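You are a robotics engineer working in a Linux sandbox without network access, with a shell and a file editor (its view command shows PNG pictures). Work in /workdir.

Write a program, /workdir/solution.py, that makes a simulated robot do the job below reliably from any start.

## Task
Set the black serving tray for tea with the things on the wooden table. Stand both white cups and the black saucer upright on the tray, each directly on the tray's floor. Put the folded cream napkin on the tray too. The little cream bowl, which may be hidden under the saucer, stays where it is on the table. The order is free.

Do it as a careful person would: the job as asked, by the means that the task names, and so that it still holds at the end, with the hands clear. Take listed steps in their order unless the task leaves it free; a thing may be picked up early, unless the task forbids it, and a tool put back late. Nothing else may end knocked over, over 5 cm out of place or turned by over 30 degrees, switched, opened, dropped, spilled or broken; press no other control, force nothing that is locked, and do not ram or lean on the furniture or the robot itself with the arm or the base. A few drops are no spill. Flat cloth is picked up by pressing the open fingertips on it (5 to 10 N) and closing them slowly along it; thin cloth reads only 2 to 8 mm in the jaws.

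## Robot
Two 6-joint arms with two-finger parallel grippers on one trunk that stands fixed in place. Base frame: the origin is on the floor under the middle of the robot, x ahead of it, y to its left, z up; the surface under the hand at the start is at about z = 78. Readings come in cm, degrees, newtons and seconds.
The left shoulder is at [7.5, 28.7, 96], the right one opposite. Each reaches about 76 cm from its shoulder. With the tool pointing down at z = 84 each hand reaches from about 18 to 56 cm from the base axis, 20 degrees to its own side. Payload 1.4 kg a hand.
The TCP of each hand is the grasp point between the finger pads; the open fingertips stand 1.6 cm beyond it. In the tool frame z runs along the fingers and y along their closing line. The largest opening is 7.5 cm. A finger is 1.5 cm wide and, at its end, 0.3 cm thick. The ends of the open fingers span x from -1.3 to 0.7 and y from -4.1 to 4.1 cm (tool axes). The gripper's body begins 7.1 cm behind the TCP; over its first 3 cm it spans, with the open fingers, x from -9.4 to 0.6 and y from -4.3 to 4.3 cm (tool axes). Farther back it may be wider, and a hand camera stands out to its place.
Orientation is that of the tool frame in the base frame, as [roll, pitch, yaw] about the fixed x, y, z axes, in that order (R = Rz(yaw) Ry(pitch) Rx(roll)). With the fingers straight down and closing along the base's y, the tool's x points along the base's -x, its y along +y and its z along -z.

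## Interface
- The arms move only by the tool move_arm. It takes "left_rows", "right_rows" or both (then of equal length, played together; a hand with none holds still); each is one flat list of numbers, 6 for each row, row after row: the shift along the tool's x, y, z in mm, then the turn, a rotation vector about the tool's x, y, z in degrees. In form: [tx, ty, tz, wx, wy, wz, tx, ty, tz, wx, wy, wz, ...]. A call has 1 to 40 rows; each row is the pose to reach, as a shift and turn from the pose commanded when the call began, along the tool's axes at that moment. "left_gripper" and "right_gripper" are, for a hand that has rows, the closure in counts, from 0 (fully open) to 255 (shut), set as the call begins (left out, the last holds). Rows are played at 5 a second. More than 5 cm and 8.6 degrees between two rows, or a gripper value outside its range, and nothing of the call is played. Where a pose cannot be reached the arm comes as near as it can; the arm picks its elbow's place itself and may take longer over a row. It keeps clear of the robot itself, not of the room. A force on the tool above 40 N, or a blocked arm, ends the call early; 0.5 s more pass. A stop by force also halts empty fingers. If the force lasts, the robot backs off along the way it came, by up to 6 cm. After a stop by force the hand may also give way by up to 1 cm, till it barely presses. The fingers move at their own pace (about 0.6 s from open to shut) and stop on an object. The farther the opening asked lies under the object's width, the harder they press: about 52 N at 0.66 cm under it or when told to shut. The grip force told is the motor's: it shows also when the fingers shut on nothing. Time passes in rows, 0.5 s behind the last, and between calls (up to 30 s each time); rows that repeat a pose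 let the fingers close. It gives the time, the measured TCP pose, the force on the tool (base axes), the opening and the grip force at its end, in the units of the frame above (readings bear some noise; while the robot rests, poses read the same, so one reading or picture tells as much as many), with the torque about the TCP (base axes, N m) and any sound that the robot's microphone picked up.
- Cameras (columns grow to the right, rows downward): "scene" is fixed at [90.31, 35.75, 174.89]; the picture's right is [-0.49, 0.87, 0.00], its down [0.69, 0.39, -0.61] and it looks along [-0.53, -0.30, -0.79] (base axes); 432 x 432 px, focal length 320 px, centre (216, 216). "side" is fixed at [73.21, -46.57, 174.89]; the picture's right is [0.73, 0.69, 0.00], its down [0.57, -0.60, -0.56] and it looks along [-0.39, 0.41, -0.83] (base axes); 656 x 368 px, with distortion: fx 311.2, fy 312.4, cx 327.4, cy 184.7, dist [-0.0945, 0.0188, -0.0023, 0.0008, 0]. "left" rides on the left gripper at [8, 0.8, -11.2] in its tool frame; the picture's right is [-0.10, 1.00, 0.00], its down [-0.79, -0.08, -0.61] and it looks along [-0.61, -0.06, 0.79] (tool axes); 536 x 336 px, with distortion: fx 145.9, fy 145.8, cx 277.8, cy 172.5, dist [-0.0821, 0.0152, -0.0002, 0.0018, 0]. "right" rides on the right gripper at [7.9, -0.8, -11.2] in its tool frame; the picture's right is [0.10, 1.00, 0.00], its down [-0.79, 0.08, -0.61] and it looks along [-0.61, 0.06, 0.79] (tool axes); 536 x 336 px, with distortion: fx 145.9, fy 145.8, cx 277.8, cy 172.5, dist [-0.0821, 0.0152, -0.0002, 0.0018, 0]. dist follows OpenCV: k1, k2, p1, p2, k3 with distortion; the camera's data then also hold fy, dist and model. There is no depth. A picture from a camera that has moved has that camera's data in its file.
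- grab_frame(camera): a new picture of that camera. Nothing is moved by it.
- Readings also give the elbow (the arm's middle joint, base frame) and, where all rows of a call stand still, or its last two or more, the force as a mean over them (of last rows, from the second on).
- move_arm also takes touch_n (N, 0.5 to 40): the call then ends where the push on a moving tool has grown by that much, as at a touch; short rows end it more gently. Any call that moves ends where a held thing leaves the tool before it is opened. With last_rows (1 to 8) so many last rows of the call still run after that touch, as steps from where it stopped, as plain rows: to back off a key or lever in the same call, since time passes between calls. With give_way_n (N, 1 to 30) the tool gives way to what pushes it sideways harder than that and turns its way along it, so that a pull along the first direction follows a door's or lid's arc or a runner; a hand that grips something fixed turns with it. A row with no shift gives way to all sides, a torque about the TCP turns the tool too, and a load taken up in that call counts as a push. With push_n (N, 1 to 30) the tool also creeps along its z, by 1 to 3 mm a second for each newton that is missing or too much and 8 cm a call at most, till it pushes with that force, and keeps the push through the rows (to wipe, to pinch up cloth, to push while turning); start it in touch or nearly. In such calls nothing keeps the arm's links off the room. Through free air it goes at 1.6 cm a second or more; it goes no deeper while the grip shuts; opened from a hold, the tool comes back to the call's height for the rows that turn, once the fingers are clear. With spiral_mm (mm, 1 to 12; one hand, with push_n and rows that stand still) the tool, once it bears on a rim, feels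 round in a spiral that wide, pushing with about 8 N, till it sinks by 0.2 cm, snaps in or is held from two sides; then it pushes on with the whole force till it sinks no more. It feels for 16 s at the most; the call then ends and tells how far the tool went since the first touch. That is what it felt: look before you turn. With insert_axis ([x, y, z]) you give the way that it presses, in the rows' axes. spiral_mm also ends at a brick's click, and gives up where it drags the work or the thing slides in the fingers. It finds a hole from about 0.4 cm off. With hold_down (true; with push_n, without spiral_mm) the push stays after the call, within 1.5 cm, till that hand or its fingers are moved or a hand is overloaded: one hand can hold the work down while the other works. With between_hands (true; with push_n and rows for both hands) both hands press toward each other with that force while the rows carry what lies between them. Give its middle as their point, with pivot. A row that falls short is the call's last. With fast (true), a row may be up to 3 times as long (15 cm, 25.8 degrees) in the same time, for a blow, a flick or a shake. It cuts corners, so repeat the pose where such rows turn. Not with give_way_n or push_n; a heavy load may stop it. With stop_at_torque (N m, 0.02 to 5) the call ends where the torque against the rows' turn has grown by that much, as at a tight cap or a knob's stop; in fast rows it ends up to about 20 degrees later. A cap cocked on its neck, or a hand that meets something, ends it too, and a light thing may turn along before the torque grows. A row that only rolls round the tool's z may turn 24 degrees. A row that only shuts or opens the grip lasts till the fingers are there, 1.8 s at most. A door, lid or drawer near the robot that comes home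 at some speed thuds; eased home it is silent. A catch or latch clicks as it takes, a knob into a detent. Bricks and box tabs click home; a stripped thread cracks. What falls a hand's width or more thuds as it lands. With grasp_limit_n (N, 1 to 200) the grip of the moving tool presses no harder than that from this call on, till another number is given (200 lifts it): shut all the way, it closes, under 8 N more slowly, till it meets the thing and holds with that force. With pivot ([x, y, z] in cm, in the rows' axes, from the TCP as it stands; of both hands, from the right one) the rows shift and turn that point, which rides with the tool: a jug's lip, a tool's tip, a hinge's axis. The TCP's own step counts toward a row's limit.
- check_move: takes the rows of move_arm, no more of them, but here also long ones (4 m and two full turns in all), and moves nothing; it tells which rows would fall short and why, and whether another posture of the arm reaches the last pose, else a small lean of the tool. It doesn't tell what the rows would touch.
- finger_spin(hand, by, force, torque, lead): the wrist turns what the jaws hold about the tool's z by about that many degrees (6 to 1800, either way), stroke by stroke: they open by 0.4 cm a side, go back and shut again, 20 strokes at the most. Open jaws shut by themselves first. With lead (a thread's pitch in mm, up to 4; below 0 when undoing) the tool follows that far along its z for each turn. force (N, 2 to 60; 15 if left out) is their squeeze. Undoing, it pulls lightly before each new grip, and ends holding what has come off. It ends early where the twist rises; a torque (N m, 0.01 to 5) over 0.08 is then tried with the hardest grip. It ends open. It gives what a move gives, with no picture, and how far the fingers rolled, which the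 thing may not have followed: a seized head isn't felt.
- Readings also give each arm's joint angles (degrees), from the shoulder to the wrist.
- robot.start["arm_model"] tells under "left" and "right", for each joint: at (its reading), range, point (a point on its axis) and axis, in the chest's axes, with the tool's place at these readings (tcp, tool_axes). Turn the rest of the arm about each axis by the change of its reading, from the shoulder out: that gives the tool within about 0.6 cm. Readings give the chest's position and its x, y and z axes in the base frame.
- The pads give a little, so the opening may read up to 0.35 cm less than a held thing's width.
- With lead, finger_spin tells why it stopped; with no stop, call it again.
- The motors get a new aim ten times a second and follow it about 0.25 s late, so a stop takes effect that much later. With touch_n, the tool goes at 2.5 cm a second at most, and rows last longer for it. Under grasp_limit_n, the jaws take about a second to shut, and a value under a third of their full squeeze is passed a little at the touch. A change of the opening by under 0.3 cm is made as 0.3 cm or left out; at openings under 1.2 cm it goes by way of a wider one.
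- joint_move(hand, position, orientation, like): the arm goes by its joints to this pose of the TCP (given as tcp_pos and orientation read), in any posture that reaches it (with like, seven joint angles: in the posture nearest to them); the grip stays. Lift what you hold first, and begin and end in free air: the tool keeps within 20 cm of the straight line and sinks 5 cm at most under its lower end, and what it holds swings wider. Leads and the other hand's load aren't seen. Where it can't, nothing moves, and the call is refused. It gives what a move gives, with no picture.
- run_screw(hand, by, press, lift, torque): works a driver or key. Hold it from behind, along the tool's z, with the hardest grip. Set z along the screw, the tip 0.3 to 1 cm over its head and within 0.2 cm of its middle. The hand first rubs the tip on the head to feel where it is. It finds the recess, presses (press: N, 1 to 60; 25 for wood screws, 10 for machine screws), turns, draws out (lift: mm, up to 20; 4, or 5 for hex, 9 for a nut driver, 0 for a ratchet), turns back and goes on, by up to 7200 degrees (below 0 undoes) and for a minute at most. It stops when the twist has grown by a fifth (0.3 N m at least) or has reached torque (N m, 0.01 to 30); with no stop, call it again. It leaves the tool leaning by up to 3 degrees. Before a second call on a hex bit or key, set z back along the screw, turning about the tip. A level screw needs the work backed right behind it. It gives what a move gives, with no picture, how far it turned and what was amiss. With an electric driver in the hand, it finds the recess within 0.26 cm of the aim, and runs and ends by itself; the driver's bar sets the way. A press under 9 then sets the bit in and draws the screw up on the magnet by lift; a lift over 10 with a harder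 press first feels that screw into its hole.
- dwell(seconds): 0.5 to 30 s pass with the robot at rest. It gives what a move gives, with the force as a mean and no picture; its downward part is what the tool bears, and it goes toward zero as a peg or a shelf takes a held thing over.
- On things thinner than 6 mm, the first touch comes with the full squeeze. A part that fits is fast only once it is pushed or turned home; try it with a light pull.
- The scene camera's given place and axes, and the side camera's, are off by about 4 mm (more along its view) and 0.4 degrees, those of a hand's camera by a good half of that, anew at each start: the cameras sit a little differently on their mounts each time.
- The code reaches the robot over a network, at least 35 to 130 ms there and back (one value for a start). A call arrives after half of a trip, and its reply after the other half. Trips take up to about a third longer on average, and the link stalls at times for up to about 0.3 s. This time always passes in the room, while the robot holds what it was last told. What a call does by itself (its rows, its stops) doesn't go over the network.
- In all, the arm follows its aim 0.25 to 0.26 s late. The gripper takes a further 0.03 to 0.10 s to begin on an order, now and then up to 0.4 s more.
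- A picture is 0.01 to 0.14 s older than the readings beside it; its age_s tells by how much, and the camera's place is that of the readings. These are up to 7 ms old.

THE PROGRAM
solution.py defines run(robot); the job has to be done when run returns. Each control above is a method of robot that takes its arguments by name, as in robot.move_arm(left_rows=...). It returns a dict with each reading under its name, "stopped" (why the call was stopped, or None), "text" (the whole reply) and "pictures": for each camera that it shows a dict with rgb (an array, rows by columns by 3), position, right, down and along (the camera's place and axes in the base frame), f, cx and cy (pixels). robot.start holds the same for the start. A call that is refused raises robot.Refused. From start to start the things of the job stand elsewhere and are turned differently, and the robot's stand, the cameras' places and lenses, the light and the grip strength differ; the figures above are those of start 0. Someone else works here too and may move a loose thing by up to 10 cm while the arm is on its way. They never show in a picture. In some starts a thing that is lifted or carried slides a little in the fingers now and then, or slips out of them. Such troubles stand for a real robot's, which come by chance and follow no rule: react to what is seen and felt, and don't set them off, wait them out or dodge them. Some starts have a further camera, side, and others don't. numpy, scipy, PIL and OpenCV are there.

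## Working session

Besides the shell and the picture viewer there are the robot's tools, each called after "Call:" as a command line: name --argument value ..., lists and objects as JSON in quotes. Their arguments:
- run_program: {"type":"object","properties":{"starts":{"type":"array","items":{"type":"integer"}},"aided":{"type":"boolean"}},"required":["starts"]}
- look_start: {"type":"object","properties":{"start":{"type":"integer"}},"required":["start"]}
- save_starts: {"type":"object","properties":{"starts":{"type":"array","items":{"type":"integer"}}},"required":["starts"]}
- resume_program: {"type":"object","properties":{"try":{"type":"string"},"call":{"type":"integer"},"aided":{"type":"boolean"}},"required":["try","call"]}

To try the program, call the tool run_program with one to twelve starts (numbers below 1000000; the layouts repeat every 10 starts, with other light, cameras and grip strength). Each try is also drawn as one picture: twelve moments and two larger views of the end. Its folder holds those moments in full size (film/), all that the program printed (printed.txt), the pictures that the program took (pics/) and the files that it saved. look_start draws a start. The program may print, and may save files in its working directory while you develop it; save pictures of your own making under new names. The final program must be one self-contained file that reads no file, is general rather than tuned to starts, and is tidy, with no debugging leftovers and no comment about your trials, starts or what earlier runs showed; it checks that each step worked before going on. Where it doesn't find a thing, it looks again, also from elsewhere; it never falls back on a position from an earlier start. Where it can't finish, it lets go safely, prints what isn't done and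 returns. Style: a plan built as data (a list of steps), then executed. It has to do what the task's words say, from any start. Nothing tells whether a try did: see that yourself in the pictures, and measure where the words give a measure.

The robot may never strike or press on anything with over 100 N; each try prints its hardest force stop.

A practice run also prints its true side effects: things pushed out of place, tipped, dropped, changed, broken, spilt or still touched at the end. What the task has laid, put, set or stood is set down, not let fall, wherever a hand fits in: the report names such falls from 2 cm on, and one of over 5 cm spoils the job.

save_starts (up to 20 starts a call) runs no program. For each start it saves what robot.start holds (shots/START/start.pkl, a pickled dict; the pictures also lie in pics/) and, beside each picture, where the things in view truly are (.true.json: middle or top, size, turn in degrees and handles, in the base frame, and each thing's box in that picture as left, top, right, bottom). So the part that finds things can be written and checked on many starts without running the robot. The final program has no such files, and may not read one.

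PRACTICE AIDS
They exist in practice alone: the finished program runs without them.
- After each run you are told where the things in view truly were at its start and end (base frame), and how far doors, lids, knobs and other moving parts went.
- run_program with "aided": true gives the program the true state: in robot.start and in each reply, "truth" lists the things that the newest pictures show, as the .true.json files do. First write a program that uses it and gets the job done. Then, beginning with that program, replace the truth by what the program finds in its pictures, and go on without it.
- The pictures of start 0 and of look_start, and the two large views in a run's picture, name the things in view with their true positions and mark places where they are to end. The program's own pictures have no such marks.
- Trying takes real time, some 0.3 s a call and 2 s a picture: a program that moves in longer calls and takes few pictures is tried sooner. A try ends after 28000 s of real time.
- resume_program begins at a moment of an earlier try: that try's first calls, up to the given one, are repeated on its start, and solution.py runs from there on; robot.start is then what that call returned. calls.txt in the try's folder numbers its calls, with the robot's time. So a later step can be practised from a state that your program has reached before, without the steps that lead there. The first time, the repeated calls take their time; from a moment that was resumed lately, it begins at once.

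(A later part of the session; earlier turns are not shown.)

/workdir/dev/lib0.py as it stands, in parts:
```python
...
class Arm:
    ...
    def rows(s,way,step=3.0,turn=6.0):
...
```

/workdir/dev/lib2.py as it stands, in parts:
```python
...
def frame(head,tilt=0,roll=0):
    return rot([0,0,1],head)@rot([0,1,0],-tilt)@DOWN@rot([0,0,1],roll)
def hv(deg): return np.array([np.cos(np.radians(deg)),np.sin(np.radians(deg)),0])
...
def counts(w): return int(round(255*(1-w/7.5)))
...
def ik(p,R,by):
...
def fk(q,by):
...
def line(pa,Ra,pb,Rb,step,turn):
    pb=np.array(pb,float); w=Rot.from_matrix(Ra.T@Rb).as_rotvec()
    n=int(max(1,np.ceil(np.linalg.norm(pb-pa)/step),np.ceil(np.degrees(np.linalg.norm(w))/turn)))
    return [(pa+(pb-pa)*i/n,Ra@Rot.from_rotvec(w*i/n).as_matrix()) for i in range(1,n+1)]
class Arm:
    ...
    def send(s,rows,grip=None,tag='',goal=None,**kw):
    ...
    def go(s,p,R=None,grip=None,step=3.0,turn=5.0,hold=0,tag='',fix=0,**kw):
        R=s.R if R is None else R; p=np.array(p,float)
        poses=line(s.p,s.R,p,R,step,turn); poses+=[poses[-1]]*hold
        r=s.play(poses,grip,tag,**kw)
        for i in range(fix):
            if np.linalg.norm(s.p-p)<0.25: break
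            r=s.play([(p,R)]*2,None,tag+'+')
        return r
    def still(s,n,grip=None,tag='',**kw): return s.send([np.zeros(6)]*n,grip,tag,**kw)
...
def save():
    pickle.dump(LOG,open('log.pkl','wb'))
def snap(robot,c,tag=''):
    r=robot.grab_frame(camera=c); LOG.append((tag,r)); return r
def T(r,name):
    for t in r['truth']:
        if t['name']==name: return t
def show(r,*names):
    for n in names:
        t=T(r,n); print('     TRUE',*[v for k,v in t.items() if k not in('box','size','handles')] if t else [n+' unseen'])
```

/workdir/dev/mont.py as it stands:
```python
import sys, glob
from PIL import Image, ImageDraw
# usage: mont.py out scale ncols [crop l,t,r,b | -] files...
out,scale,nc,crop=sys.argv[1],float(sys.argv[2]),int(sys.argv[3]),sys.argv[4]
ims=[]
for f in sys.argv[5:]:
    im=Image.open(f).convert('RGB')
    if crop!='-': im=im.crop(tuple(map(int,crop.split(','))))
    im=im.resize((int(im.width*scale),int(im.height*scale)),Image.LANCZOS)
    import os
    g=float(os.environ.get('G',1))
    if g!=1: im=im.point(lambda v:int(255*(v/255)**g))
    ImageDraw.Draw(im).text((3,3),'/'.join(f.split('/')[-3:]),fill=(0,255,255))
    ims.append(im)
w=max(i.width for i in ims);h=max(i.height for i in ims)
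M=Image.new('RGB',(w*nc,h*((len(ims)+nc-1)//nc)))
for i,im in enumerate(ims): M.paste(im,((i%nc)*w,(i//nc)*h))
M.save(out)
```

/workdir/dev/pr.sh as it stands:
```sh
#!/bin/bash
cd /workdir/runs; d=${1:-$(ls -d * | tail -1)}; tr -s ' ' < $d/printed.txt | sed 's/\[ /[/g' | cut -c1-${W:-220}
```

Call:
resume_program --try "006_start0" --call 25 --aided true

```text
start 0: the program ran to its end; ended at 65 s after 18 calls; force stops 0; side effects: none; picture: runs/007_start0/film.png
truly, at the start (base frame, cm): saucer middle [53.0, -30.0, 82.1], turned -90.0 degrees; tray top [44.5, 11.0, 78.3], turned -11.0 degrees; small cup middle [42.1, 47.3, 81.1], turned 54.0 degrees; large cup middle [32.7, -29.5, 81.4], turned 135.0 degrees; napkin middle [72.9, -23.9, 78.2], its own corners [[71.5, -12.8, 78.1], [72.8, -13.4, 78.4], [71.4, -13.3, 78.2], [73.6, -12.9, 78.2]], 27% lying open; serving tray middle [44.5, 11.0, 79.2], turned -11.0 degrees; tasting bowl middle [53.0, -30.0, 79.5], turned -90.0 degrees
truly, at the end (base frame, cm): saucer middle [38.2, 10.4, 79.4], turned -87.0 degrees; tray top [44.5, 11.0, 78.3], turned -10.0 degrees; small cup middle [42.1, 47.3, 81.1], turned 54.0 degrees; large cup middle [32.7, -29.5, 81.4], turned 135.0 degrees; napkin middle [71.2, -21.3, 78.2], its own corners [[71.6, -10.1, 78.1], [72.8, -10.9, 78.4], [71.4, -10.7, 78.2], [73.7, -10.6, 78.2]], 27% lying open; tasting bowl middle [53.0, -30.0, 79.5], turned -90.0 degrees; serving tray middle [44.5, 11.0, 79.2], turned -10.0 degrees; teaspoon middle [21.5, 71.5, 86.7], turned -4.0 degrees; teaspoon middle [22.0, 76.2, 86.7], turned 3.0 degrees
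[  8.7   78.12  27.96  34.42 -15.6   18.06]
1 over t 43.0 p [ 69.56 -23.7   86.56] e [-1.12 -0.39 -0.83] [-0.3  1.   0.1] F [-1.9, 0.2, 1.0] w 7.49 0.1
2 over+ t 44.0 p [ 69.57 -23.61  85.51] e [-1.11 -0.3  -1.88] [-0.3  1.4 -0.3] F [6.1, 0.5, -2.0] w 7.49 0.0
3 low t 45.7 p [ 71.81 -23.33  83.39] e [ 1.13 -0.02  2.5 ] [ 0.4 -3.2 -0.3] F [-2.9, -0.9, 2.4] w 7.49 0.1
4 low+ t 46.7 p [ 70.08 -23.34  79.77] e [-0.6  -0.03 -1.12] [-0.5  2.3 -0. ] F [4.3, 0.9, -3.8] w 7.49 0.0
6 push t 50.6 p [ 71.76 -23.1   79.17]  F [6.2, 0.4, 3.3] w 7.49 0.1
     TRUE napkin [73.7, -23.6, 78.2] [[82.3, -16.4, 78.1], [71.5, -12.7, 78.1], [65.8, -31.4, 78.5], [75.4, -34.6, 78.0]] 79.0 [[71.5, -12.7, 78.1], [72.9, -13.2, 78.4], [71.5, -13.2, 78.2], [73.7, -12.6, 78.2]] 0.27
     TRUE tasting bowl [53.0, -30.0, 79.5] -90.0 0 [78.0, 81.0]
8 close t 59.1 p [ 73.95 -23.19  78.66]  F [2.8, 0.7, 6.5] w 0.0 23.7
     TRUE napkin [77.0, -20.1, 78.2] [[85.4, -12.7, 78.1], [74.6, -9.2, 78.1], [69.2, -27.9, 78.6], [78.8, -31.1, 78.0]] 79.0 [[74.6, -9.2, 78.1], [76.0, -9.7, 78.4], [74.6, -9.8, 78.2], [76.8, -9.1, 78.2]] 0.27
9 close t 60.6 p [ 73.94 -23.12  78.63]  F [-3.0, -0.9, 8.4] w 0.0 24.0
     TRUE napkin [77.0, -20.1, 78.2] [[85.4, -12.7, 78.1], [74.6, -9.2, 78.1], [69.2, -27.9, 78.6], [78.8, -31.1, 78.0]] 79.0 [[74.6, -9.2, 78.1], [76.0, -9.7, 78.4], [74.6, -9.8, 78.2], [76.8, -9.1, 78.2]] 0.27
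12 lift t 61.8 p [ 72.87 -23.24  76.29] e [-1.07 -0.12 -7.34] [-0.3 -4.7 -0.3] F [4.4, 0.4, 2.6] w 0.0 24.2
      ['right hand out of reach, approached as far as the arm can: row 2 (row 2: the arm is stretched; short by 1.0 cm and 0.0 degrees)']
     TRUE napkin [77.4, -19.9, 78.2] [[85.7, -12.4, 78.1], [74.9, -9.0, 78.1], [69.8, -28.0, 78.5], [79.4, -30.9, 78.0]] 79.0 [[74.9, -9.0, 78.1], [76.3, -9.5, 78.4], [74.9, -9.6, 78.2], [77.0, -8.9, 78.2]] 0.27
15 lift t 64.8 p [ 66.88 -23.44  82.21] e [-1.99 -0.2  -4.08] [-0.1  8.3  0.4] F [-4.5, -0.9, -1.6] w 0.0 23.2
     TRUE napkin [71.2, -21.3, 78.2] [[81.2, -16.2, 78.1], [71.6, -10.1, 78.1], [61.6, -27.1, 78.4], [70.3, -32.4, 78.0]] 79.0 [[71.6, -10.1, 78.1], [72.8, -10.9, 78.4], [71.4, -10.7, 78.2], [73.7, -10.6, 78.2]] 0.27
```

```bash
cd /workdir/runs/007_start0/pics; ls *.png | tr '\n' ' '; G=0.8 python3 /workdir/dev/mont.py /tmp/a.png 1.2 3 - $(ls *_right.png | tail -5) $(ls *_side.png | tail -3|head -1); python3 -c "
import pickle
L=pickle.load(open('../log.pkl','rb'))
for t,r in L:
    if 'time' in r: print(t,r['right_joint angles'],r['right_orientation'])
"
```

```text
038_right.png 041_right.png 045_right.png 046_side.png 048_right.png 049_side.png 052_right.png 053_side.png 054_scene.png over [8.5, 74.6, 0.0, 18.2, 48.5, 105.5, 17.7] [-179.3, 41.1, 165.6]
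over+ [8.6, 76.0, 0.0, 17.6, 48.4, 105.8, 18.2] [-179.1, 40.7, 165.3]
low [8.6, 80.0, 0.0, 16.6, 40.7, 105.8, 18.1] [178.3, 45.0, 163.5]
low+ [8.8, 82.2, 0.0, 17.8, 42.9, 105.7, 18.1] [-178.6, 39.9, 165.9]
push [8.8, 78.7, 0.0, 28.7, 30.1, 106.0, 17.9] [178.9, 44.8, 164.3]
close [8.7, 81.7, 0.0, 27.2, 22.6, 106.7, 17.6] [175.9, 50.4, 161.6]
close [8.7, 81.7, 0.0, 27.3, 22.6, 106.7, 17.7] [175.9, 50.4, 161.6]
lift [8.7, 87.9, 0.0, 17.6, 30.3, 106.5, 17.6] [178.6, 46.6, 163.7]
lift [8.7, 72.2, 0.0, 30.1, 46.5, 104.4, 18.4] [-177.4, 34.0, 167.0]
```

View /tmp/a.png

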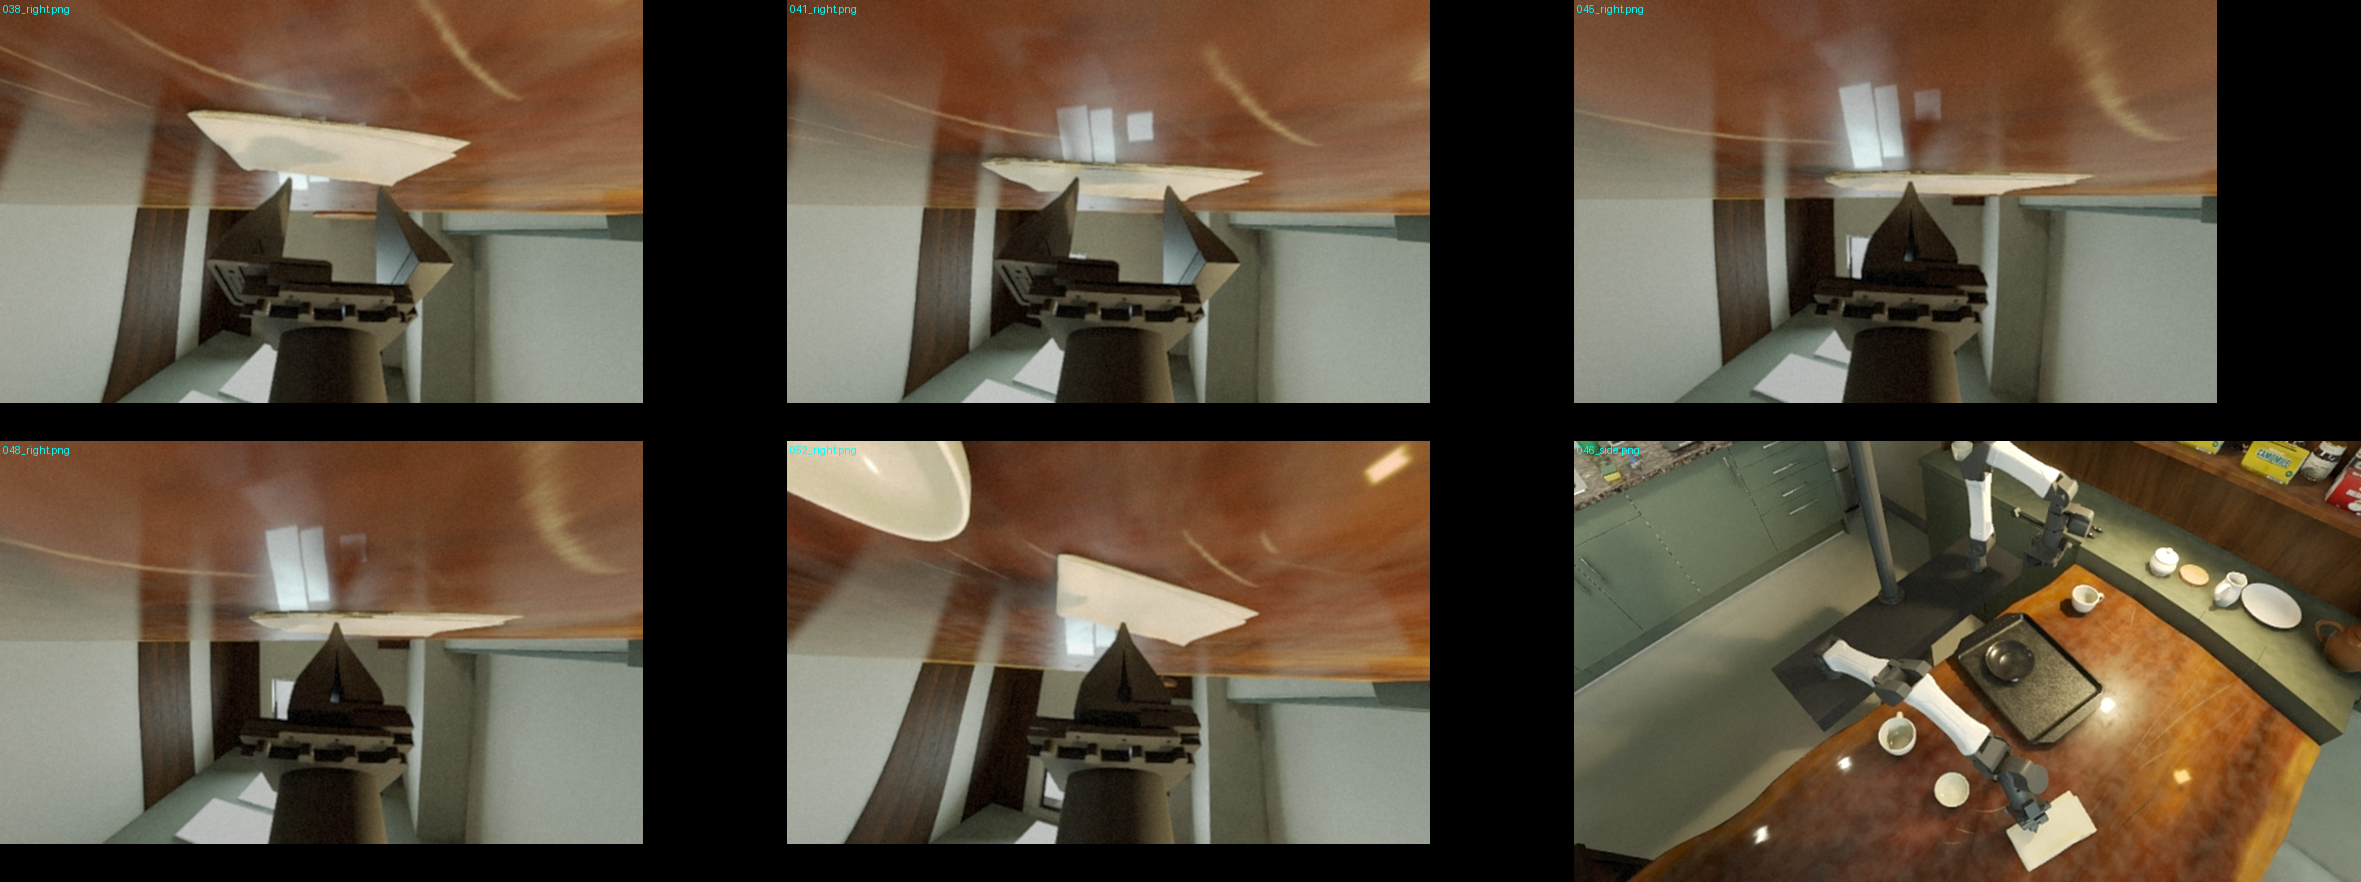

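```bash
cd /workdir/dev && cat > cam.py <<'EOF'
import numpy as np, cv2
from scipy.spatial.transform import Rotation as Rot
class Cam:
    def __init__(s,pic):
        s.rgb=pic['rgb']; s.pos=np.array(pic['position'],float)
        A=np.array([pic['right'],pic['down'],pic['along']],float).T
        u,_,v=np.linalg.svd(A); s.A=u@v
        s.f=np.array([pic['f'],pic.get('fy',pic['f'])]); s.c=np.array([pic['cx'],pic['cy']])-0.5
        s.k=np.array(pic.get('dist',np.zeros(5)),float)
    def project(s,P,A=None,pos=None):
        Q=(P-(s.pos if pos is None else pos))@(s.A if A is None else A)
        z=np.maximum(Q[...,2],1e-3); x,y=Q[...,0]/z,Q[...,1]/z
        r2=np.minimum(x*x+y*y,9); k1,k2,p1,p2,k3=s.k
        g=1+k1*r2+k2*r2*r2+k3*r2**3
        xd=x*g+2*p1*x*y+p2*(r2+2*x*x); yd=y*g+p1*(r2+2*y*y)+2*p2*x*y
        return np.stack([xd,yd],-1)*s.f+s.c
    def rays(s,uv):
        K=np.array([[s.f[0],0,s.c[0]],[0,s.f[1],s.c[1]],[0,0,1]])
        n=cv2.undistortPointsIter(np.asarray(uv,float).reshape(-1,1,2),K,s.k,None,None,(3,40,1e-6)).reshape(-1,2)
        return np.c_[n,np.ones(len(n))]@s.A.T
def redness(rgb):
    f=cv2.GaussianBlur(rgb.astype(np.float32),(0,0),0.7)
    return (f[...,0]-f[...,1])/(f.sum(2)+20)
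EOF
python3 - <<'EOF'
import pickle,json,numpy as np,cv2
from cam import *
L=pickle.load(open('../runs/007_start0/log.pkl','rb'))
print([k for t,r in L if r['pictures'] for k in r['truth'][0]][:10])
ims=[]
for s,c in [(1,'scene'),(9,'scene'),(16,'scene'),(8,'side'),(3,'right'),(1,'left')]:
    d=pickle.load(open(f'../shots/{s}/start.pkl','rb'))
    r=redness(d['pictures'][c]['rgb'])
    im=cv2.applyColorMap(np.clip((r+0.05)/0.4*255,0,255).astype(np.uint8),cv2.COLORMAP_TURBO)
    M=np.zeros((432,600,3),np.uint8); im=im[:,:600]; M[:im.shape[0],:im.shape[1]]=im; ims.append(M)
cv2.imwrite('/tmp/a.png',np.vstack([np.hstack(ims[:3]),np.hstack(ims[3:])]))
print([(t['name'],t.get('box')) for t in json.load(open('../shots/3/pics/000_right.true.json'))['things']])
EOF
```

```text
['name', 'centre', 'size', 'yaw', 'tilt', 'foot_top_z', 'name', 'centre', 'size', 'yaw']
[('saucer', [280, 199, 311, 228]), ('tray', None), ('small cup', [464, 185, 510, 212]), ('large cup', [333, 125, 379, 172]), ('napkin', [282, 225, 311, 241]), ('serving tray', [357, 153, 468, 236]), ('tasting bowl', None)]
```

View /tmp/a.png

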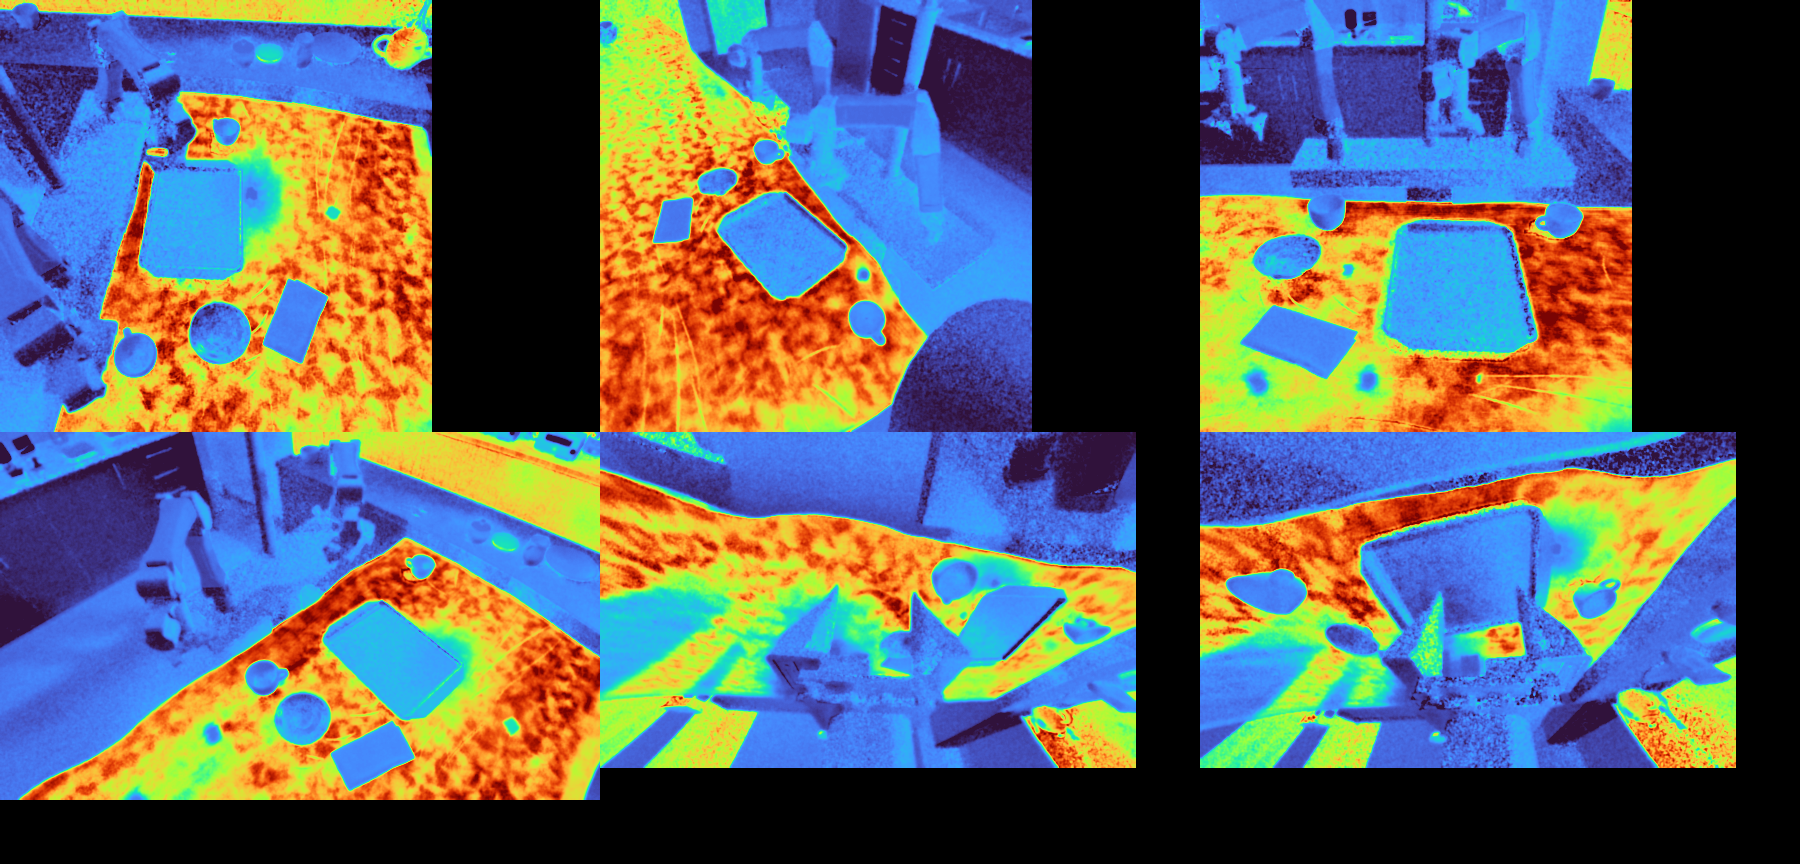

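```bash
cd /workdir/dev && cat > boxfit.py <<'EOF'
import pickle,json,numpy as np
from cam import *
from scipy.optimize import least_squares
np.set_printoptions(precision=1,suppress=True)
th=np.linspace(0,2*np.pi,60,endpoint=False); C=np.c_[np.cos(th),np.sin(th),0*th]
def pts(t):
    c=np.array(t['centre']); n=t['name']
    if 'cup' in n:
        r=t['size'][1]/2; z0,z1=t['foot_top_z']; a=np.radians(t['yaw']); d=np.array([np.cos(a),np.sin(a),0])
        b=np.r_[c[:2],z0]; h=z1-z0
        P=[b+r*k*C+[0,0,h*f] for k,f in((1,1),(.95,.6),(.8,.25),(.5,0))]
        P+=[b+d*(t['size'][0]-r-1.8)+[0,0,h*.63]+1.8*(C[:,:1]*d+C[:,1:2]*[0,0,1])]
        return np.vstack(P)
    if n=='saucer': return np.vstack([np.r_[c[:2],83.2]+7.5*C,np.r_[c[:2],81]+4*C])
    if n=='napkin': return np.array(t['corners'])
for s in range(20):
    d=pickle.load(open(f'../shots/{s}/start.pkl','rb')); out=[]
    for c in ('left','right','scene'):
        cam=Cam(d['pictures'][c]); T=[t for t in json.load(open(f'../shots/{s}/pics/000_{c}.true.json'))['things'] if t.get('box') and t['name'] in('small cup','large cup','saucer','napkin')]
        P=[pts(t) for t in T]
        def res(x):
            A=Rot.from_rotvec(np.radians(x[:3])).as_matrix()@cam.A; r=[]
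            for p,t in zip(P,T):
                uv=cam.project(p,A,cam.pos+x[3:]); r+=list(np.r_[uv.min(0)-.5,uv.max(0)+.5]-t['box'])
            return np.r_[r,x[3:]/0.8]
        f=least_squares(res,np.zeros(6),loss='cauchy',f_scale=1.0)
        out.append(f'{c} {f.x[:3]} {f.x[3:]} in {np.sum(np.abs(f.fun[:-3])<1.3)}/{len(f.fun)-3}')
    print(s,' | '.join(out))
EOF
python3 boxfit.py
```

```text
0 left [ 0.2  1.3 -2.8] [-0.2  2.1 -0.1] in 10/12 | right [-0.9 -0.1 -3.2] [-0.8  0.2  0.1] in 9/16 | scene [ 0.3 -0.5 -0.8] [0.2 0.2 1.4] in 14/16
1 left [ 3.5 -0.6 -2.4] [-1.1 -0.1 -0.6] in 10/12 | right [1.8 1.  1.2] [-0.5  1.   0.7] in 9/16 | scene [-0.2  0.1  0.5] [ 0.1 -0.3  1.7] in 14/16
2 left [ 2.6 -0.9  2.2] [-0.3 -0.3 -0.4] in 10/16 | right [-0.1  0.5  0.1] [ 0.3  0.4 -0. ] in 10/16 | scene [-0.7 -0.8 -0.9] [0.  0.  0.7] in 15/16
3 left [ 1.4 -1.   1.4] [-0.2 -0.1 -1.4] in 8/16 | right [ 1.3  0.2 -0.1] [ 0.  -0.6 -0.1] in 8/16 | scene [ 0.2 -0.   0.8] [-0.6 -0.1 -0.1] in 12/16
4 left [ 3.1  0.  -1.6] [ 1.3 -0.2  0. ] in 8/12 | right [-0.8 -2.8  0.6] [ 1.1 -2.7 -0.2] in 10/16 | scene [-0.3  0.1  1. ] [-0.3  0.1 -0. ] in 11/16
5 left [-0.2  1.4  2.2] [-0.5 -0.3  1.9] in 9/16 | right [-1.2 -1.4  1.7] [-1.  -2.  -0.3] in 10/16 | scene [ 0.4  0.2 -0.1] [ 0. -1.  2.] in 11/16
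6 left [ 2.2 -1.7 -1.3] [-0.3  0.2 -1.4] in 8/12 | right [-1.3  0.9 -0.8] [-1.3 -1.4  0.5] in 7/16 | scene [-0.7  0.3  0.5] [-0.1  1.7 -0.3] in 13/16
7 left [-1.6 -1.8  1.4] [ 0.  -2.6 -0.3] in 8/12 | right [ 2.5 -2.3 -0.4] [ 0.9 -1.5 -0.5] in 10/16 | scene [-1.   0.2  0.9] [-0.  -0.1 -3.1] in 12/16
8 left [4.  0.5 5.3] [-0.4 -2.   0.1] in 11/16 | right [-0.9  2.2 -1.3] [0.1 1.3 0.4] in 7/16 | scene [0.5 0.6 0.5] [-0.2 -0.2  0. ] in 12/16
9 left [-0.8 -3.2  0.9] [-2.1  0.3 -0.2] in 12/12 | right [-1.8 -4.7  3.9] [-2.8 -0.8 -0.1] in 10/16 | scene [-0.2 -0.5 -0.3] [-0.2  1.9  0.8] in 14/16
10 left [ 0.7  0.9 -2.8] [-0.5  1.6  0.4] in 9/12 | right [ 0.2 -0.6  0.8] [ 0.3 -1.5 -0.3] in 7/16 | scene [-0.2  0.5 -1.5] [ 0.4 -0.9 -0.1] in 14/16
11 left [ 3.1 -0.2 -2.5] [-0.8  0.6 -0.2] in 10/12 | right [2.2 0.8 1.3] [-0.4  1.   0.4] in 10/16 | scene [ 0.9 -0.3  0. ] [ 0.2 -0.9  0.2] in 11/16
12 left [ 2.6 -0.7  2.1] [-0.1 -0.6 -0.4] in 11/16 | right [-0.2  0.9  0. ] [ 0.5  0.3 -0. ] in 10/16 | scene [-0.7 -0.3 -0.6] [ 0.1 -0.   0. ] in 14/16
13 left [ 1.6 -1.7  1.2] [-0.5  0.  -1.3] in 9/16 | right [ 1.3 -0.  -0.1] [ 0.3 -0.8 -0.1] in 8/16 | scene [0.3 0.4 0.8] [-0.1  0.1  0.1] in 14/16
14 left [ 3.4 -0.8 -1.4] [ 0.9 -0.4 -0.1] in 9/12 | right [-1.  -4.   0.4] [ 0.5 -2.4 -0.1] in 10/16 | scene [-0.6  0.   0.4] [-1.8 -0.3 -0.1] in 10/16
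15 left [0.2 1.6 2. ] [-0.  -0.8  1.7] in 9/12 | right [-1.1 -1.7  1.7] [-0.6 -1.9 -0.8] in 12/16 | scene [ 0.4  0.1 -0.4] [ 0.1 -0.5  0.5] in 14/16
16 left [ 2.6  0.5 -0.1] [ 0.6 -0.3 -0.3] in 8/16 | right [-3.6 -0.1 -4.2] [-2.1  1.4  0.1] in 11/16 | scene [-0.1  0.4 -0.2] [ 1.1 -0.  -0.2] in 11/16
17 left [-2.9 -1.9 -0.1] [-0.  -0.5 -0. ] in 8/12 | right [ 2.4 -2.1 -0.3] [ 1.1 -1.2 -0.5] in 10/16 | scene [0.1 0.1 0.4] [-0.4 -0.  -1.2] in 12/16
18 left [3.6 0.2 5.1] [-0.1 -1.2 -0.5] in 10/16 | right [-0.9  1.9 -1.1] [0.1 1.1 0.4] in 7/16 | scene [0.3 0.8 0.8] [0.5 0.1 0.2] in 13/16
19 left [-0.8 -2.6  0.9] [-1.3  0.3 -0.4] in 11/12 | right [-2.4 -4.4  4.4] [-2.2 -0.6 -0.2] in 10/16 | scene [ 0.6 -0.2 -0.9] [1.2 0.2 2. ] in 14/16
```

```bash
cd /workdir/dev && cat > plumb.py <<'EOF'
import pickle,json,sys,numpy as np,cv2
from cam import *
np.set_printoptions(precision=1,suppress=True)
def plumb(cam,draw=False):
    g=cv2.cvtColor(cam.rgb,cv2.COLOR_RGB2GRAY).astype(np.float32)
    g=np.clip(255*(g/255)**0.6,0,255).astype(np.uint8)
    seg=cv2.createLineSegmentDetector().detect(g)[0].reshape(-1,4)
    ln=np.hypot(*(seg[:,:2]-seg[:,2:]).T)
    mid=(seg[:,:2]+seg[:,2:])/2
    keep=(ln>12)&~((np.abs(mid[:,0]-cam.c[0])<108)&(mid[:,1]>140)&((mid[:,1]<285)|(np.abs(mid[:,0]-cam.c[0])<62)))
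    seg,ln=seg[keep],ln[keep]
    a,b=cam.rays(seg[:,:2]),cam.rays(seg[:,2:])
    n=np.cross(a,b); n/=np.linalg.norm(n,axis=1)[:,None]
    m=a/np.linalg.norm(a,axis=1)[:,None]+b/np.linalg.norm(b,axis=1)[:,None]; m/=np.linalg.norm(m,axis=1)[:,None]
    s=np.hypot(m[:,0],m[:,1])
    k=(s>0.5)&(np.abs(n[:,2])/s<0.22); seg,ln,n,s=seg[k],ln[k],n[k],s[k]
    t=np.radians(np.arange(-9,9.01,0.15)); gx,gy=np.meshgrid(t,t)
    U=np.stack([gx,gy,np.ones_like(gx)],-1).reshape(-1,3)
    d=np.degrees(U@n.T/s); sig=0.35+12/ln
    sc=(np.exp(-0.5*(d/sig)**2)*ln).sum(1)
    i=sc.argmax(); inl=np.abs(d[i])<2*sig
    J=n[inl,:2]/(s*sig)[inl,None]; sd=np.sqrt(np.diag(np.linalg.inv(J.T@J+1e-3*np.eye(2))))
    u=U[i]
    w=np.degrees([u[1],-u[0]])
    if draw:
        im=cam.rgb[...,::-1].copy()
        for q,o in zip(seg,inl): cv2.line(im,tuple(q[:2].astype(int)),tuple(q[2:].astype(int)),(0,255,0) if o else (0,0,255),1)
        return w,sd,inl.sum(),im
    return w,sd,inl.sum()
if __name__=='__main__':
    ims=[]
    for run in sys.argv[1:]:
        L=pickle.load(open(f'../runs/{run}/log.pkl','rb'))
        for t,r in L:
            if 'time' in r: last=r
            for c,p in r['pictures'].items():
                if c in('left','right'):
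                    w,sd,n,im=plumb(Cam(p),True); ims.append(im); print(run,c,w,sd,n,last[c+'_joint angles'],last[c+'_force'][2])
    ims=[ims[i] for i in np.linspace(0,len(ims)-1,6).astype(int)]
    cv2.imwrite('/tmp/a.png',np.vstack([np.hstack(ims[:3]),np.hstack(ims[3:])]))
EOF
python3 plumb.py 003_start0 004_start0 007_start0; python3 -c "
from plumb import *
for s in range(20):
    d=pickle.load(open(f'../shots/{s}/start.pkl','rb'))
    print(s,*[plumb(Cam(d['pictures'][c])) for c in ('left','right')])
" | sed 's/array//g; s/np.int64//g' | head -12
```

```text
003_start0 left [ 0.6 -0.2] [0.3 0.2] 18 [29.9, 2.4, 0.0, 111.0, 28.9, 54.4, -37.6] 1.7
003_start0 left [ 0.3 -0.6] [0.3 0.2] 21 [29.9, 2.4, 0.0, 111.1, 28.9, 54.4, -37.6] 1.8
003_start0 left [ 0.3 -0.6] [0.3 0.2] 20 [29.9, 2.4, 0.0, 111.1, 28.9, 54.4, -37.6] 2.1
003_start0 left [ 0.3 -0.6] [0.3 0.2] 22 [29.9, 2.4, 0.0, 111.1, 28.9, 54.4, -37.6] 1.6
003_start0 left [ 0.3 -0.6] [0.4 0.2] 18 [29.9, 2.4, 0.0, 111.1, 28.9, 54.4, -37.6] 1.7
003_start0 right [-0.1 -3.2] [0.4 0.3] 8 [-0.3, 24.2, 0.0, 82.2, 73.6, 90.1, 0.5] -2.9
003_start0 right [ 0.5 -1.8] [0.3 0.3] 14 [0.0, 46.8, 0.0, 51.0, 72.3, 89.8, -0.1] 1.7
003_start0 right [ 0.9 -3. ] [0.2 0.2] 17 [6.3, 52.3, 0.0, 53.3, 35.0, 93.8, 4.7] 1.2
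003_start0 right [-1.2 -1.8] [0.5 0.2] 9 [-37.6, 50.0, 0.0, 79.6, 46.0, 30.0, 5.5] 1.0
003_start0 right [-1.5 -1.1] [0.5 0.3] 10 [-37.6, 54.1, 0.0, 79.5, 42.9, 30.0, 4.2] 2.5
004_start0 right [-1.  -1.7] [0.4 0.2] 12 [-27.4, 43.9, 0.0, 103.0, 12.3, 32.1, 24.1] 0.8
004_start0 right [-1.2 -1.4] [0.4 0.2] 13 [-27.5, 43.9, 0.0, 103.3, 12.0, 32.7, 24.3] 0.9
004_start0 right [-1.  -1.2] [0.3 0.2] 18 [-27.5, 41.4, 0.0, 103.1, 17.6, 33.7, 23.6] -4.5
004_start0 right [-1.  -1.7] [0.5 0.3] 7 [-33.6, 41.6, 0.0, 99.5, 28.4, 29.6, 12.3] -2.4
004_start0 right [-1.2 -1.7] [0.4 0.2] 21 [-24.7, 41.6, 0.0, 96.4, 27.5, 47.2, 21.4] 0.3
004_start0 right [-1. -2.] [0.4 0.2] 22 [-24.8, 41.7, 0.0, 96.4, 27.0, 45.0, 21.6] 1.0
004_start0 right [-1.2 -1.2] [0.4 0.2] 19 [-24.3, 38.4, 0.0, 95.8, 32.0, 48.7, 21.6] -3.0
004_start0 right [-1.2 -1.7] [0.4 0.2] 16 [-29.4, 38.1, 0.0, 95.7, 36.8, 47.1, 14.8] -3.1
007_start0 right [ 1.2 -6.8] [0.2 0.2] 15 [8.8, 82.2, 0.0, 17.8, 42.9, 105.7, 18.1] -3.8
007_start0 right [ 0.8 -3.6] [0.2 0.2] 13 [8.8, 78.7, 0.0, 28.7, 30.1, 106.0, 17.9] 3.3
007_start0 right [ 1.1 -3.6] [0.3 0.3] 10 [8.7, 81.7, 0.0, 27.3, 22.6, 106.7, 17.7] 8.4
007_start0 right [ 1.4 -7.5] [0.3 0.3] 9 [8.7, 87.9, 0.0, 17.6, 30.3, 106.5, 17.6] 2.6
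007_start0 right [ 0.9 -3. ] [0.2 0.3] 15 [8.7, 72.2, 0.0, 30.1, 46.5, 104.4, 18.4] -1.6
0 (([0.8, 2.2]), ([0.1, 0.3]), (18)) (([-1.8, -2.9]), ([0.2, 0.3]), (17))
1 (([3.2, 0.7]), ([0.2, 0.3]), (16)) (([ 3.6, -0.2]), ([0.2, 0.4]), (12))
2 (([-8.1, -5.4]), ([0.2, 0.7]), (5)) (([ 0., -0.]), ([0.3, 0.3]), (9))
3 (([2.1, 0.4]), ([0.2, 0.4]), (10)) (([1.5, 0.6]), ([0.2, 0.3]), (11))
4 (([ 4.7, -0.9]), ([0.3, 0.3]), (7)) (([-1.2, -4.1]), ([0.3, 0.3]), (12))
5 (([-7.2, -5. ]), ([0.2, 0.6]), (6)) (([-1.8, -0.6]), ([0.2, 0.3]), (15))
6 (([3. , 0.6]), ([0.2, 0.3]), (14)) (([-3.9, -1.1]), ([0.2, 0.3]), (18))
7 (([-1.3, -2. ]), ([0.2, 0.3]), (18)) (([ 2.9, -2.1]), ([0.3, 0.3]), (13))
8 (([2.1, 0.4]), ([0.2, 0.4]), (11)) (([-0.6,  1.9]), ([0.2, 0.3]), (15))
9 (([-0.6, -1.8]), ([0.2, 0.3]), (16)) (([-1.2, -4.1]), ([0.3, 0.4]), (9))
10 (([-0.7,  1.5]), ([0.2, 0.4]), (9)) (([-1.9, -2.4]), ([0.2, 0.3]), (16))
11 (([6.5, 3.6]), ([0.2, 0.4]), (10)) (([2.3, 0.7]), ([0.2, 0.3]), (14))
```

View /tmp/a.png

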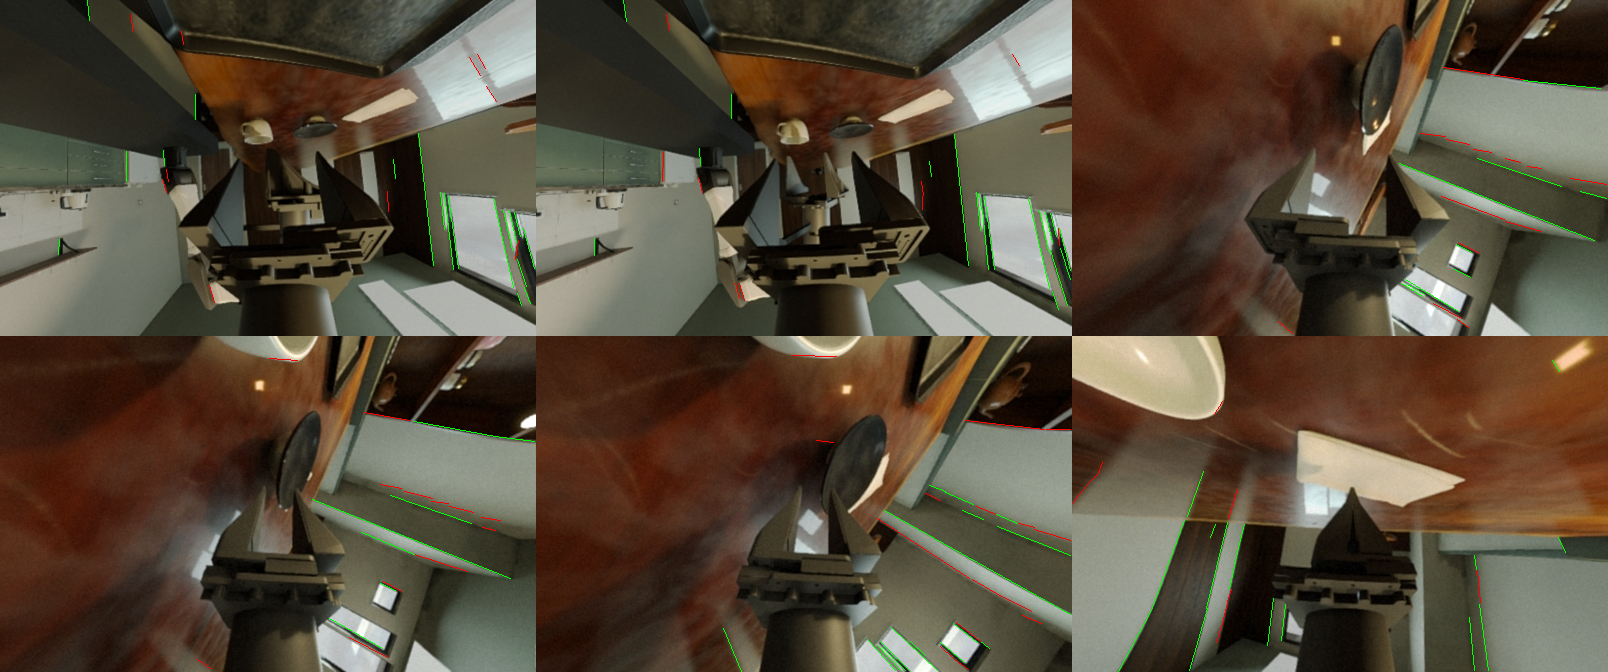

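```bash
cd /workdir/dev && python3 - <<'EOF'
s=open('lib2.py').read()
cam=open('cam.py').read()
pl=open('plumb.py').read(); pl=pl[pl.index('def plumb'):pl.index("if __name__")]
extra='''
K=np.array([80,80,80,10,10,10.])
def jac(q,by):
    p,R=fk(q,by); J=np.zeros((3,6))
    for i in range(6):
        d=np.zeros(6); d[i]=0.01; J[:,i]=(fk(q+d,by)[0]-p)/np.radians(0.01)/100
    return J
def press(A,F,n=3,hold=3,**kw):
    q=ik(A.p,A.R,A.by); dq=np.degrees(jac(q,A.by).T@np.array(F,float)/K); p0,R0=fk(q,A.by); rows=[]
    for i in range(n):
        pc,Rc=fk(q+dq*(i+1)/n,A.by)
        rows.append(np.r_[10*R0.T@(pc-p0),np.degrees(Rot.from_matrix(R0.T@Rc).as_rotvec())])
    return A.send(rows+[rows[-1]]*hold,**kw)
def tilt_error(robot,A):
    r=snap(robot,A.h); w,sd,n=plumb(Cam(r['pictures'][A.h])); E=Rot.from_rotvec(np.radians([w[0],w[1],0])).as_matrix()
    Rt=E@A.R; print('     plumb',w,n,'true y slope',np.degrees(np.arcsin(Rt[2,1])).round(1),'true tilt',np.degrees(np.arccos(-Rt[2,2])).round(1),'q',A['joint angles'])
    return E
'''
open('lib3.py','w').write(s+cam+pl+extra)
EOF
cat > e6.py <<'EOF'
def run(robot):
    L,A=Arm(robot,'left'),Arm(robot,'right')
    n=T(robot.start,'napkin'); c=np.array(n['centre']); c[2]=78.4
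    head=-20; tilt=42
    Rt=frame(head,tilt,0); R=Rt
    tip=c-2.8*hv(head)
    g=tip-R@np.array([-0.3,0,1.6])
    print(ik(g,R,-30))
    A.go(g+8*Z-4*hv(0),R,tag='over',fix=1)
    R=tilt_error(robot,A).T@Rt
    A.go(g+2*Z,R,step=1,tag='low',fix=1)
    R=tilt_error(robot,A).T@Rt
    A.go(g-0.3*Z,R,step=0.5,tag='down',hold=3)
    tilt_error(robot,A)
    for i in range(3):
        r=press(A,[0,0,-3],tag='press')
        if A['force'][2]>7: break
    show(r,'napkin')
    tilt_error(robot,A)
    for w in (6,4.5,3,1.5):
        r=A.still(3,grip=counts(w),tag='close',grasp_limit_n=200); show(r,'napkin')
    snap(robot,'right')
    r=A.still(6,grip=255,tag='close'); show(r,'napkin')
    snap(robot,'right');snap(robot,'side')
    r=press(A,[0,0,6],tag='ease')
    r=A.go(A.p+5*Z-2*hv(0),R,step=0.7,tag='lift'); show(r,'napkin')
    snap(robot,'right');snap(robot,'side')
    r=A.go(A.p+10*Z-4*hv(0),R,step=1,tag='lift'); show(r,'napkin')
    snap(robot,'right');snap(robot,'side');snap(robot,'scene')
    save()
EOF
cat lib3.py e6.py > ../solution.py
```

```text
(no output)
```

Call:
resume_program --try "006_start0" --call 25 --aided true

```text
start 0: the program ran to its end; ended at 70 s after 28 calls; force stops 0; side effects: none; picture: runs/008_start0/film.png
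truly, at the start (base frame, cm): saucer middle [53.0, -30.0, 82.1], turned -90.0 degrees; tray top [44.5, 11.0, 78.3], turned -11.0 degrees; small cup middle [42.1, 47.3, 81.1], turned 54.0 degrees; large cup middle [32.7, -29.5, 81.4], turned 135.0 degrees; napkin middle [72.9, -23.9, 78.2], its own corners [[71.5, -12.8, 78.1], [72.8, -13.4, 78.4], [71.4, -13.3, 78.2], [73.6, -12.9, 78.2]], 27% lying open; serving tray middle [44.5, 11.0, 79.2], turned -11.0 degrees; tasting bowl middle [53.0, -30.0, 79.5], turned -90.0 degrees
truly, at the end (base frame, cm): saucer middle [38.2, 10.4, 79.4], turned -87.0 degrees; tray top [44.5, 11.0, 78.3], turned -10.0 degrees; small cup middle [42.1, 47.3, 81.1], turned 54.0 degrees; large cup middle [32.7, -29.5, 81.4], turned 135.0 degrees; napkin middle [72.9, -23.9, 78.2], its own corners [[71.5, -12.8, 78.1], [72.8, -13.4, 78.4], [71.4, -13.3, 78.2], [73.6, -12.9, 78.2]], 27% lying open; tasting bowl middle [53.0, -30.0, 79.5], turned -90.0 degrees; serving tray middle [44.5, 11.0, 79.2], turned -10.0 degrees; teaspoon middle [21.5, 71.5, 86.7], turned -4.0 degrees; teaspoon middle [22.0, 76.2, 86.7], turned 3.0 degrees
.49 0.1
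     TRUE napkin [72.9, -23.9, 78.2] [[81.9, -17.2, 78.1], [71.5, -12.8, 78.1], [64.5, -31.2, 78.4], [73.9, -34.9, 78.0]] 79.0 [[71.5, -12.8, 78.1], [72.8, -13.4, 78.4], [71.4, -13.3, 78.2], [73.6, -12.9, 78.2]] 0.27
     plumb [ 0.45 -4.05] 10 true y slope -5.8 true tilt 39.7 q [11.5, 76.4, 0.0, 28.3, 46.3, 113.0, 22.4]
13 close t 56.2 p [ 66.6  -22.45  79.22]  F [-1.1, -0.8, 8.1] w 5.98 0.0
     TRUE napkin [72.9, -23.9, 78.2] [[81.9, -17.2, 78.1], [71.5, -12.8, 78.1], [64.5, -31.2, 78.4], [73.9, -34.9, 78.0]] 79.0 [[71.5, -12.8, 78.1], [72.8, -13.4, 78.4], [71.4, -13.3, 78.2], [73.6, -12.9, 78.2]] 0.27
14 close t 57.7 p [ 66.77 -22.12  79.11]  F [-6.5, -0.4, 5.9] w 4.48 0.5
     TRUE napkin [72.9, -23.9, 78.2] [[81.9, -17.2, 78.1], [71.5, -12.8, 78.1], [64.5, -31.2, 78.4], [73.9, -34.9, 78.0]] 79.0 [[71.5, -12.8, 78.1], [72.8, -13.4, 78.4], [71.4, -13.3, 78.2], [73.6, -12.9, 78.2]] 0.27
15 close t 59.1 p [ 66.85 -21.75  79.05]  F [-4.2, -0.5, 5.7] w 2.97 0.4
     TRUE napkin [72.9, -23.9, 78.2] [[81.9, -17.2, 78.1], [71.5, -12.8, 78.1], [64.5, -31.2, 78.4], [73.9, -34.9, 78.0]] 79.0 [[71.5, -12.8, 78.1], [72.8, -13.4, 78.4], [71.4, -13.3, 78.2], [73.6, -12.9, 78.2]] 0.27
16 close t 60.5 p [ 67.02 -21.33  79.01]  F [3.5, 2.4, 6.3] w 1.5 0.7
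     TRUE napkin [72.9, -23.9, 78.2] [[81.9, -17.2, 78.1], [71.5, -12.8, 78.1], [64.5, -31.2, 78.4], [73.9, -34.9, 78.0]] 79.0 [[71.5, -12.8, 78.1], [72.8, -13.4, 78.4], [71.4, -13.3, 78.2], [73.6, -12.9, 78.2]] 0.27
18 close t 62.6 p [ 67.12 -21.    78.99]  F [4.2, 2.7, 5.8] w 0.0 39.4
     TRUE napkin [72.9, -23.9, 78.2] [[81.9, -17.2, 78.1], [71.5, -12.8, 78.1], [64.5, -31.2, 78.4], [73.9, -34.9, 78.0]] 79.0 [[71.5, -12.8, 78.1], [72.8, -13.4, 78.4], [71.4, -13.3, 78.2], [73.6, -12.9, 78.2]] 0.27
21 ease t 64.6 p [ 66.61 -22.07  78.78]  F [4.4, 1.6, -0.5] w 0.0 40.0
22 lift t 66.8 p [ 64.05 -22.54  82.48] e [-0.56 -0.47 -1.3 ] [-0.5  1.6  0. ] F [-4.7, -1.5, -4.0] w 0.0 39.8
     TRUE napkin [72.9, -23.9, 78.2] [[81.9, -17.2, 78.1], [71.5, -12.8, 78.1], [64.5, -31.2, 78.4], [73.9, -34.9, 78.0]] 79.0 [[71.5, -12.8, 78.1], [72.8, -13.4, 78.4], [71.4, -13.3, 78.2], [73.6, -12.9, 78.2]] 0.27
25 lift t 69.8 p [ 60.08 -22.5   93.11] e [0.03 0.04 0.63] [-0.   0.  -0.2] F [-3.7, -1.1, -1.6] w 0.0 39.5
     TRUE napkin [72.9, -23.9, 78.2] [[81.9, -17.2, 78.1], [71.5, -12.8, 78.1], [64.5, -31.2, 78.4], [73.9, -34.9, 78.0]] 79.0 [[71.5, -12.8, 78.1], [72.8, -13.4, 78.4], [71.4, -13.3, 78.2], [73.6, -12.9, 78.2]] 0.27
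```

```bash
cd /workdir/dev; W=150 ./pr.sh | head -14; cd ../runs/008_start0/pics; G=0.8 python3 /workdir/dev/mont.py /tmp/a.png 1.0 3 - $(ls *_right.png | tail -5) $(ls *_side.png | tail -1)
```

```text
[10.38 71.86 40.27 30.03 -19.78 23.54]
1 over t 43.4 p [65.35 -22.81 87.53] e [0.3 -0.31 0.14] [-0.2 -0.1 0.1] F [-13.4, -3.8, -1.7] w 7.49 0.1
2 over+ t 44.4 p [64.95 -22.46 86.95] e [-0.1 0.04 -0.44] [-0.2 0.4 0.2] F [3.9, 0.3, 0.9] w 7.49 0.0
 plumb [0.6 -3.6] 13 true y slope 1.4 true tilt 44.9 q [11.3, 53.4, 0.0, 58.4, 31.0, 110.4, 24.0]
4 low t 46.5 p [68.37 -22.64 81.08] e [-0.68 -0.14 -0.31] [-0.2 0.7 -0.5] F [-7.6, -1.7, 1.7] w 7.49 0.2
5 low+ t 47.3 p [68.28 -22.71 79.72] e [-0.77 -0.21 -1.67] [-0.3 1.5 -0.5] F [7.3, 1.8, -2.1] w 7.49 0.0
 ['right hand out of reach, approached as far as the arm can: row 1 (row 1: the arm is stretched; short by 0.7 cm and 1.0 degrees)']
 plumb [5.7 -9. ] 8 true y slope 5.9 true tilt 44.3 q [10.3, 81.0, 0.0, 19.0, 47.5, 110.0, 24.0]
7 down t 49.2 p [66.95 -22.76 79.63] e [-2.1 -0.26 0.54] [0.3 -1.1 0.2] F [1.1, 0.9, -0.9] w 7.49 0.0
 plumb [0.9 -3.3] 12 true y slope -5.8 true tilt 39.6 q [11.6, 80.0, 0.0, 20.7, 49.7, 113.5, 22.2]
9 press t 51.1 p [66.95 -22.73 79.55] F [-0.8, -1.0, 1.3] w 7.49 0.1
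10 press t 52.9 p [66.63 -22.81 79.44] F [-12.7, -2.2, 3.7] w 7.49 0.0
11 press t 54.7 p [66.41 -22.8 79.34] F [-11.3, -2.2, 7.0] w 7.49 0.1
 TRUE napkin [72.9, -23.9, 78.2] [[81.9, -17.2, 78.1], [71.5, -12.8, 78.1], [64.5, -31.2, 78.4], [73.9, -34.9, 78.0]] 79.0 [[71.5, -12.8, 78.1], [72.8
```

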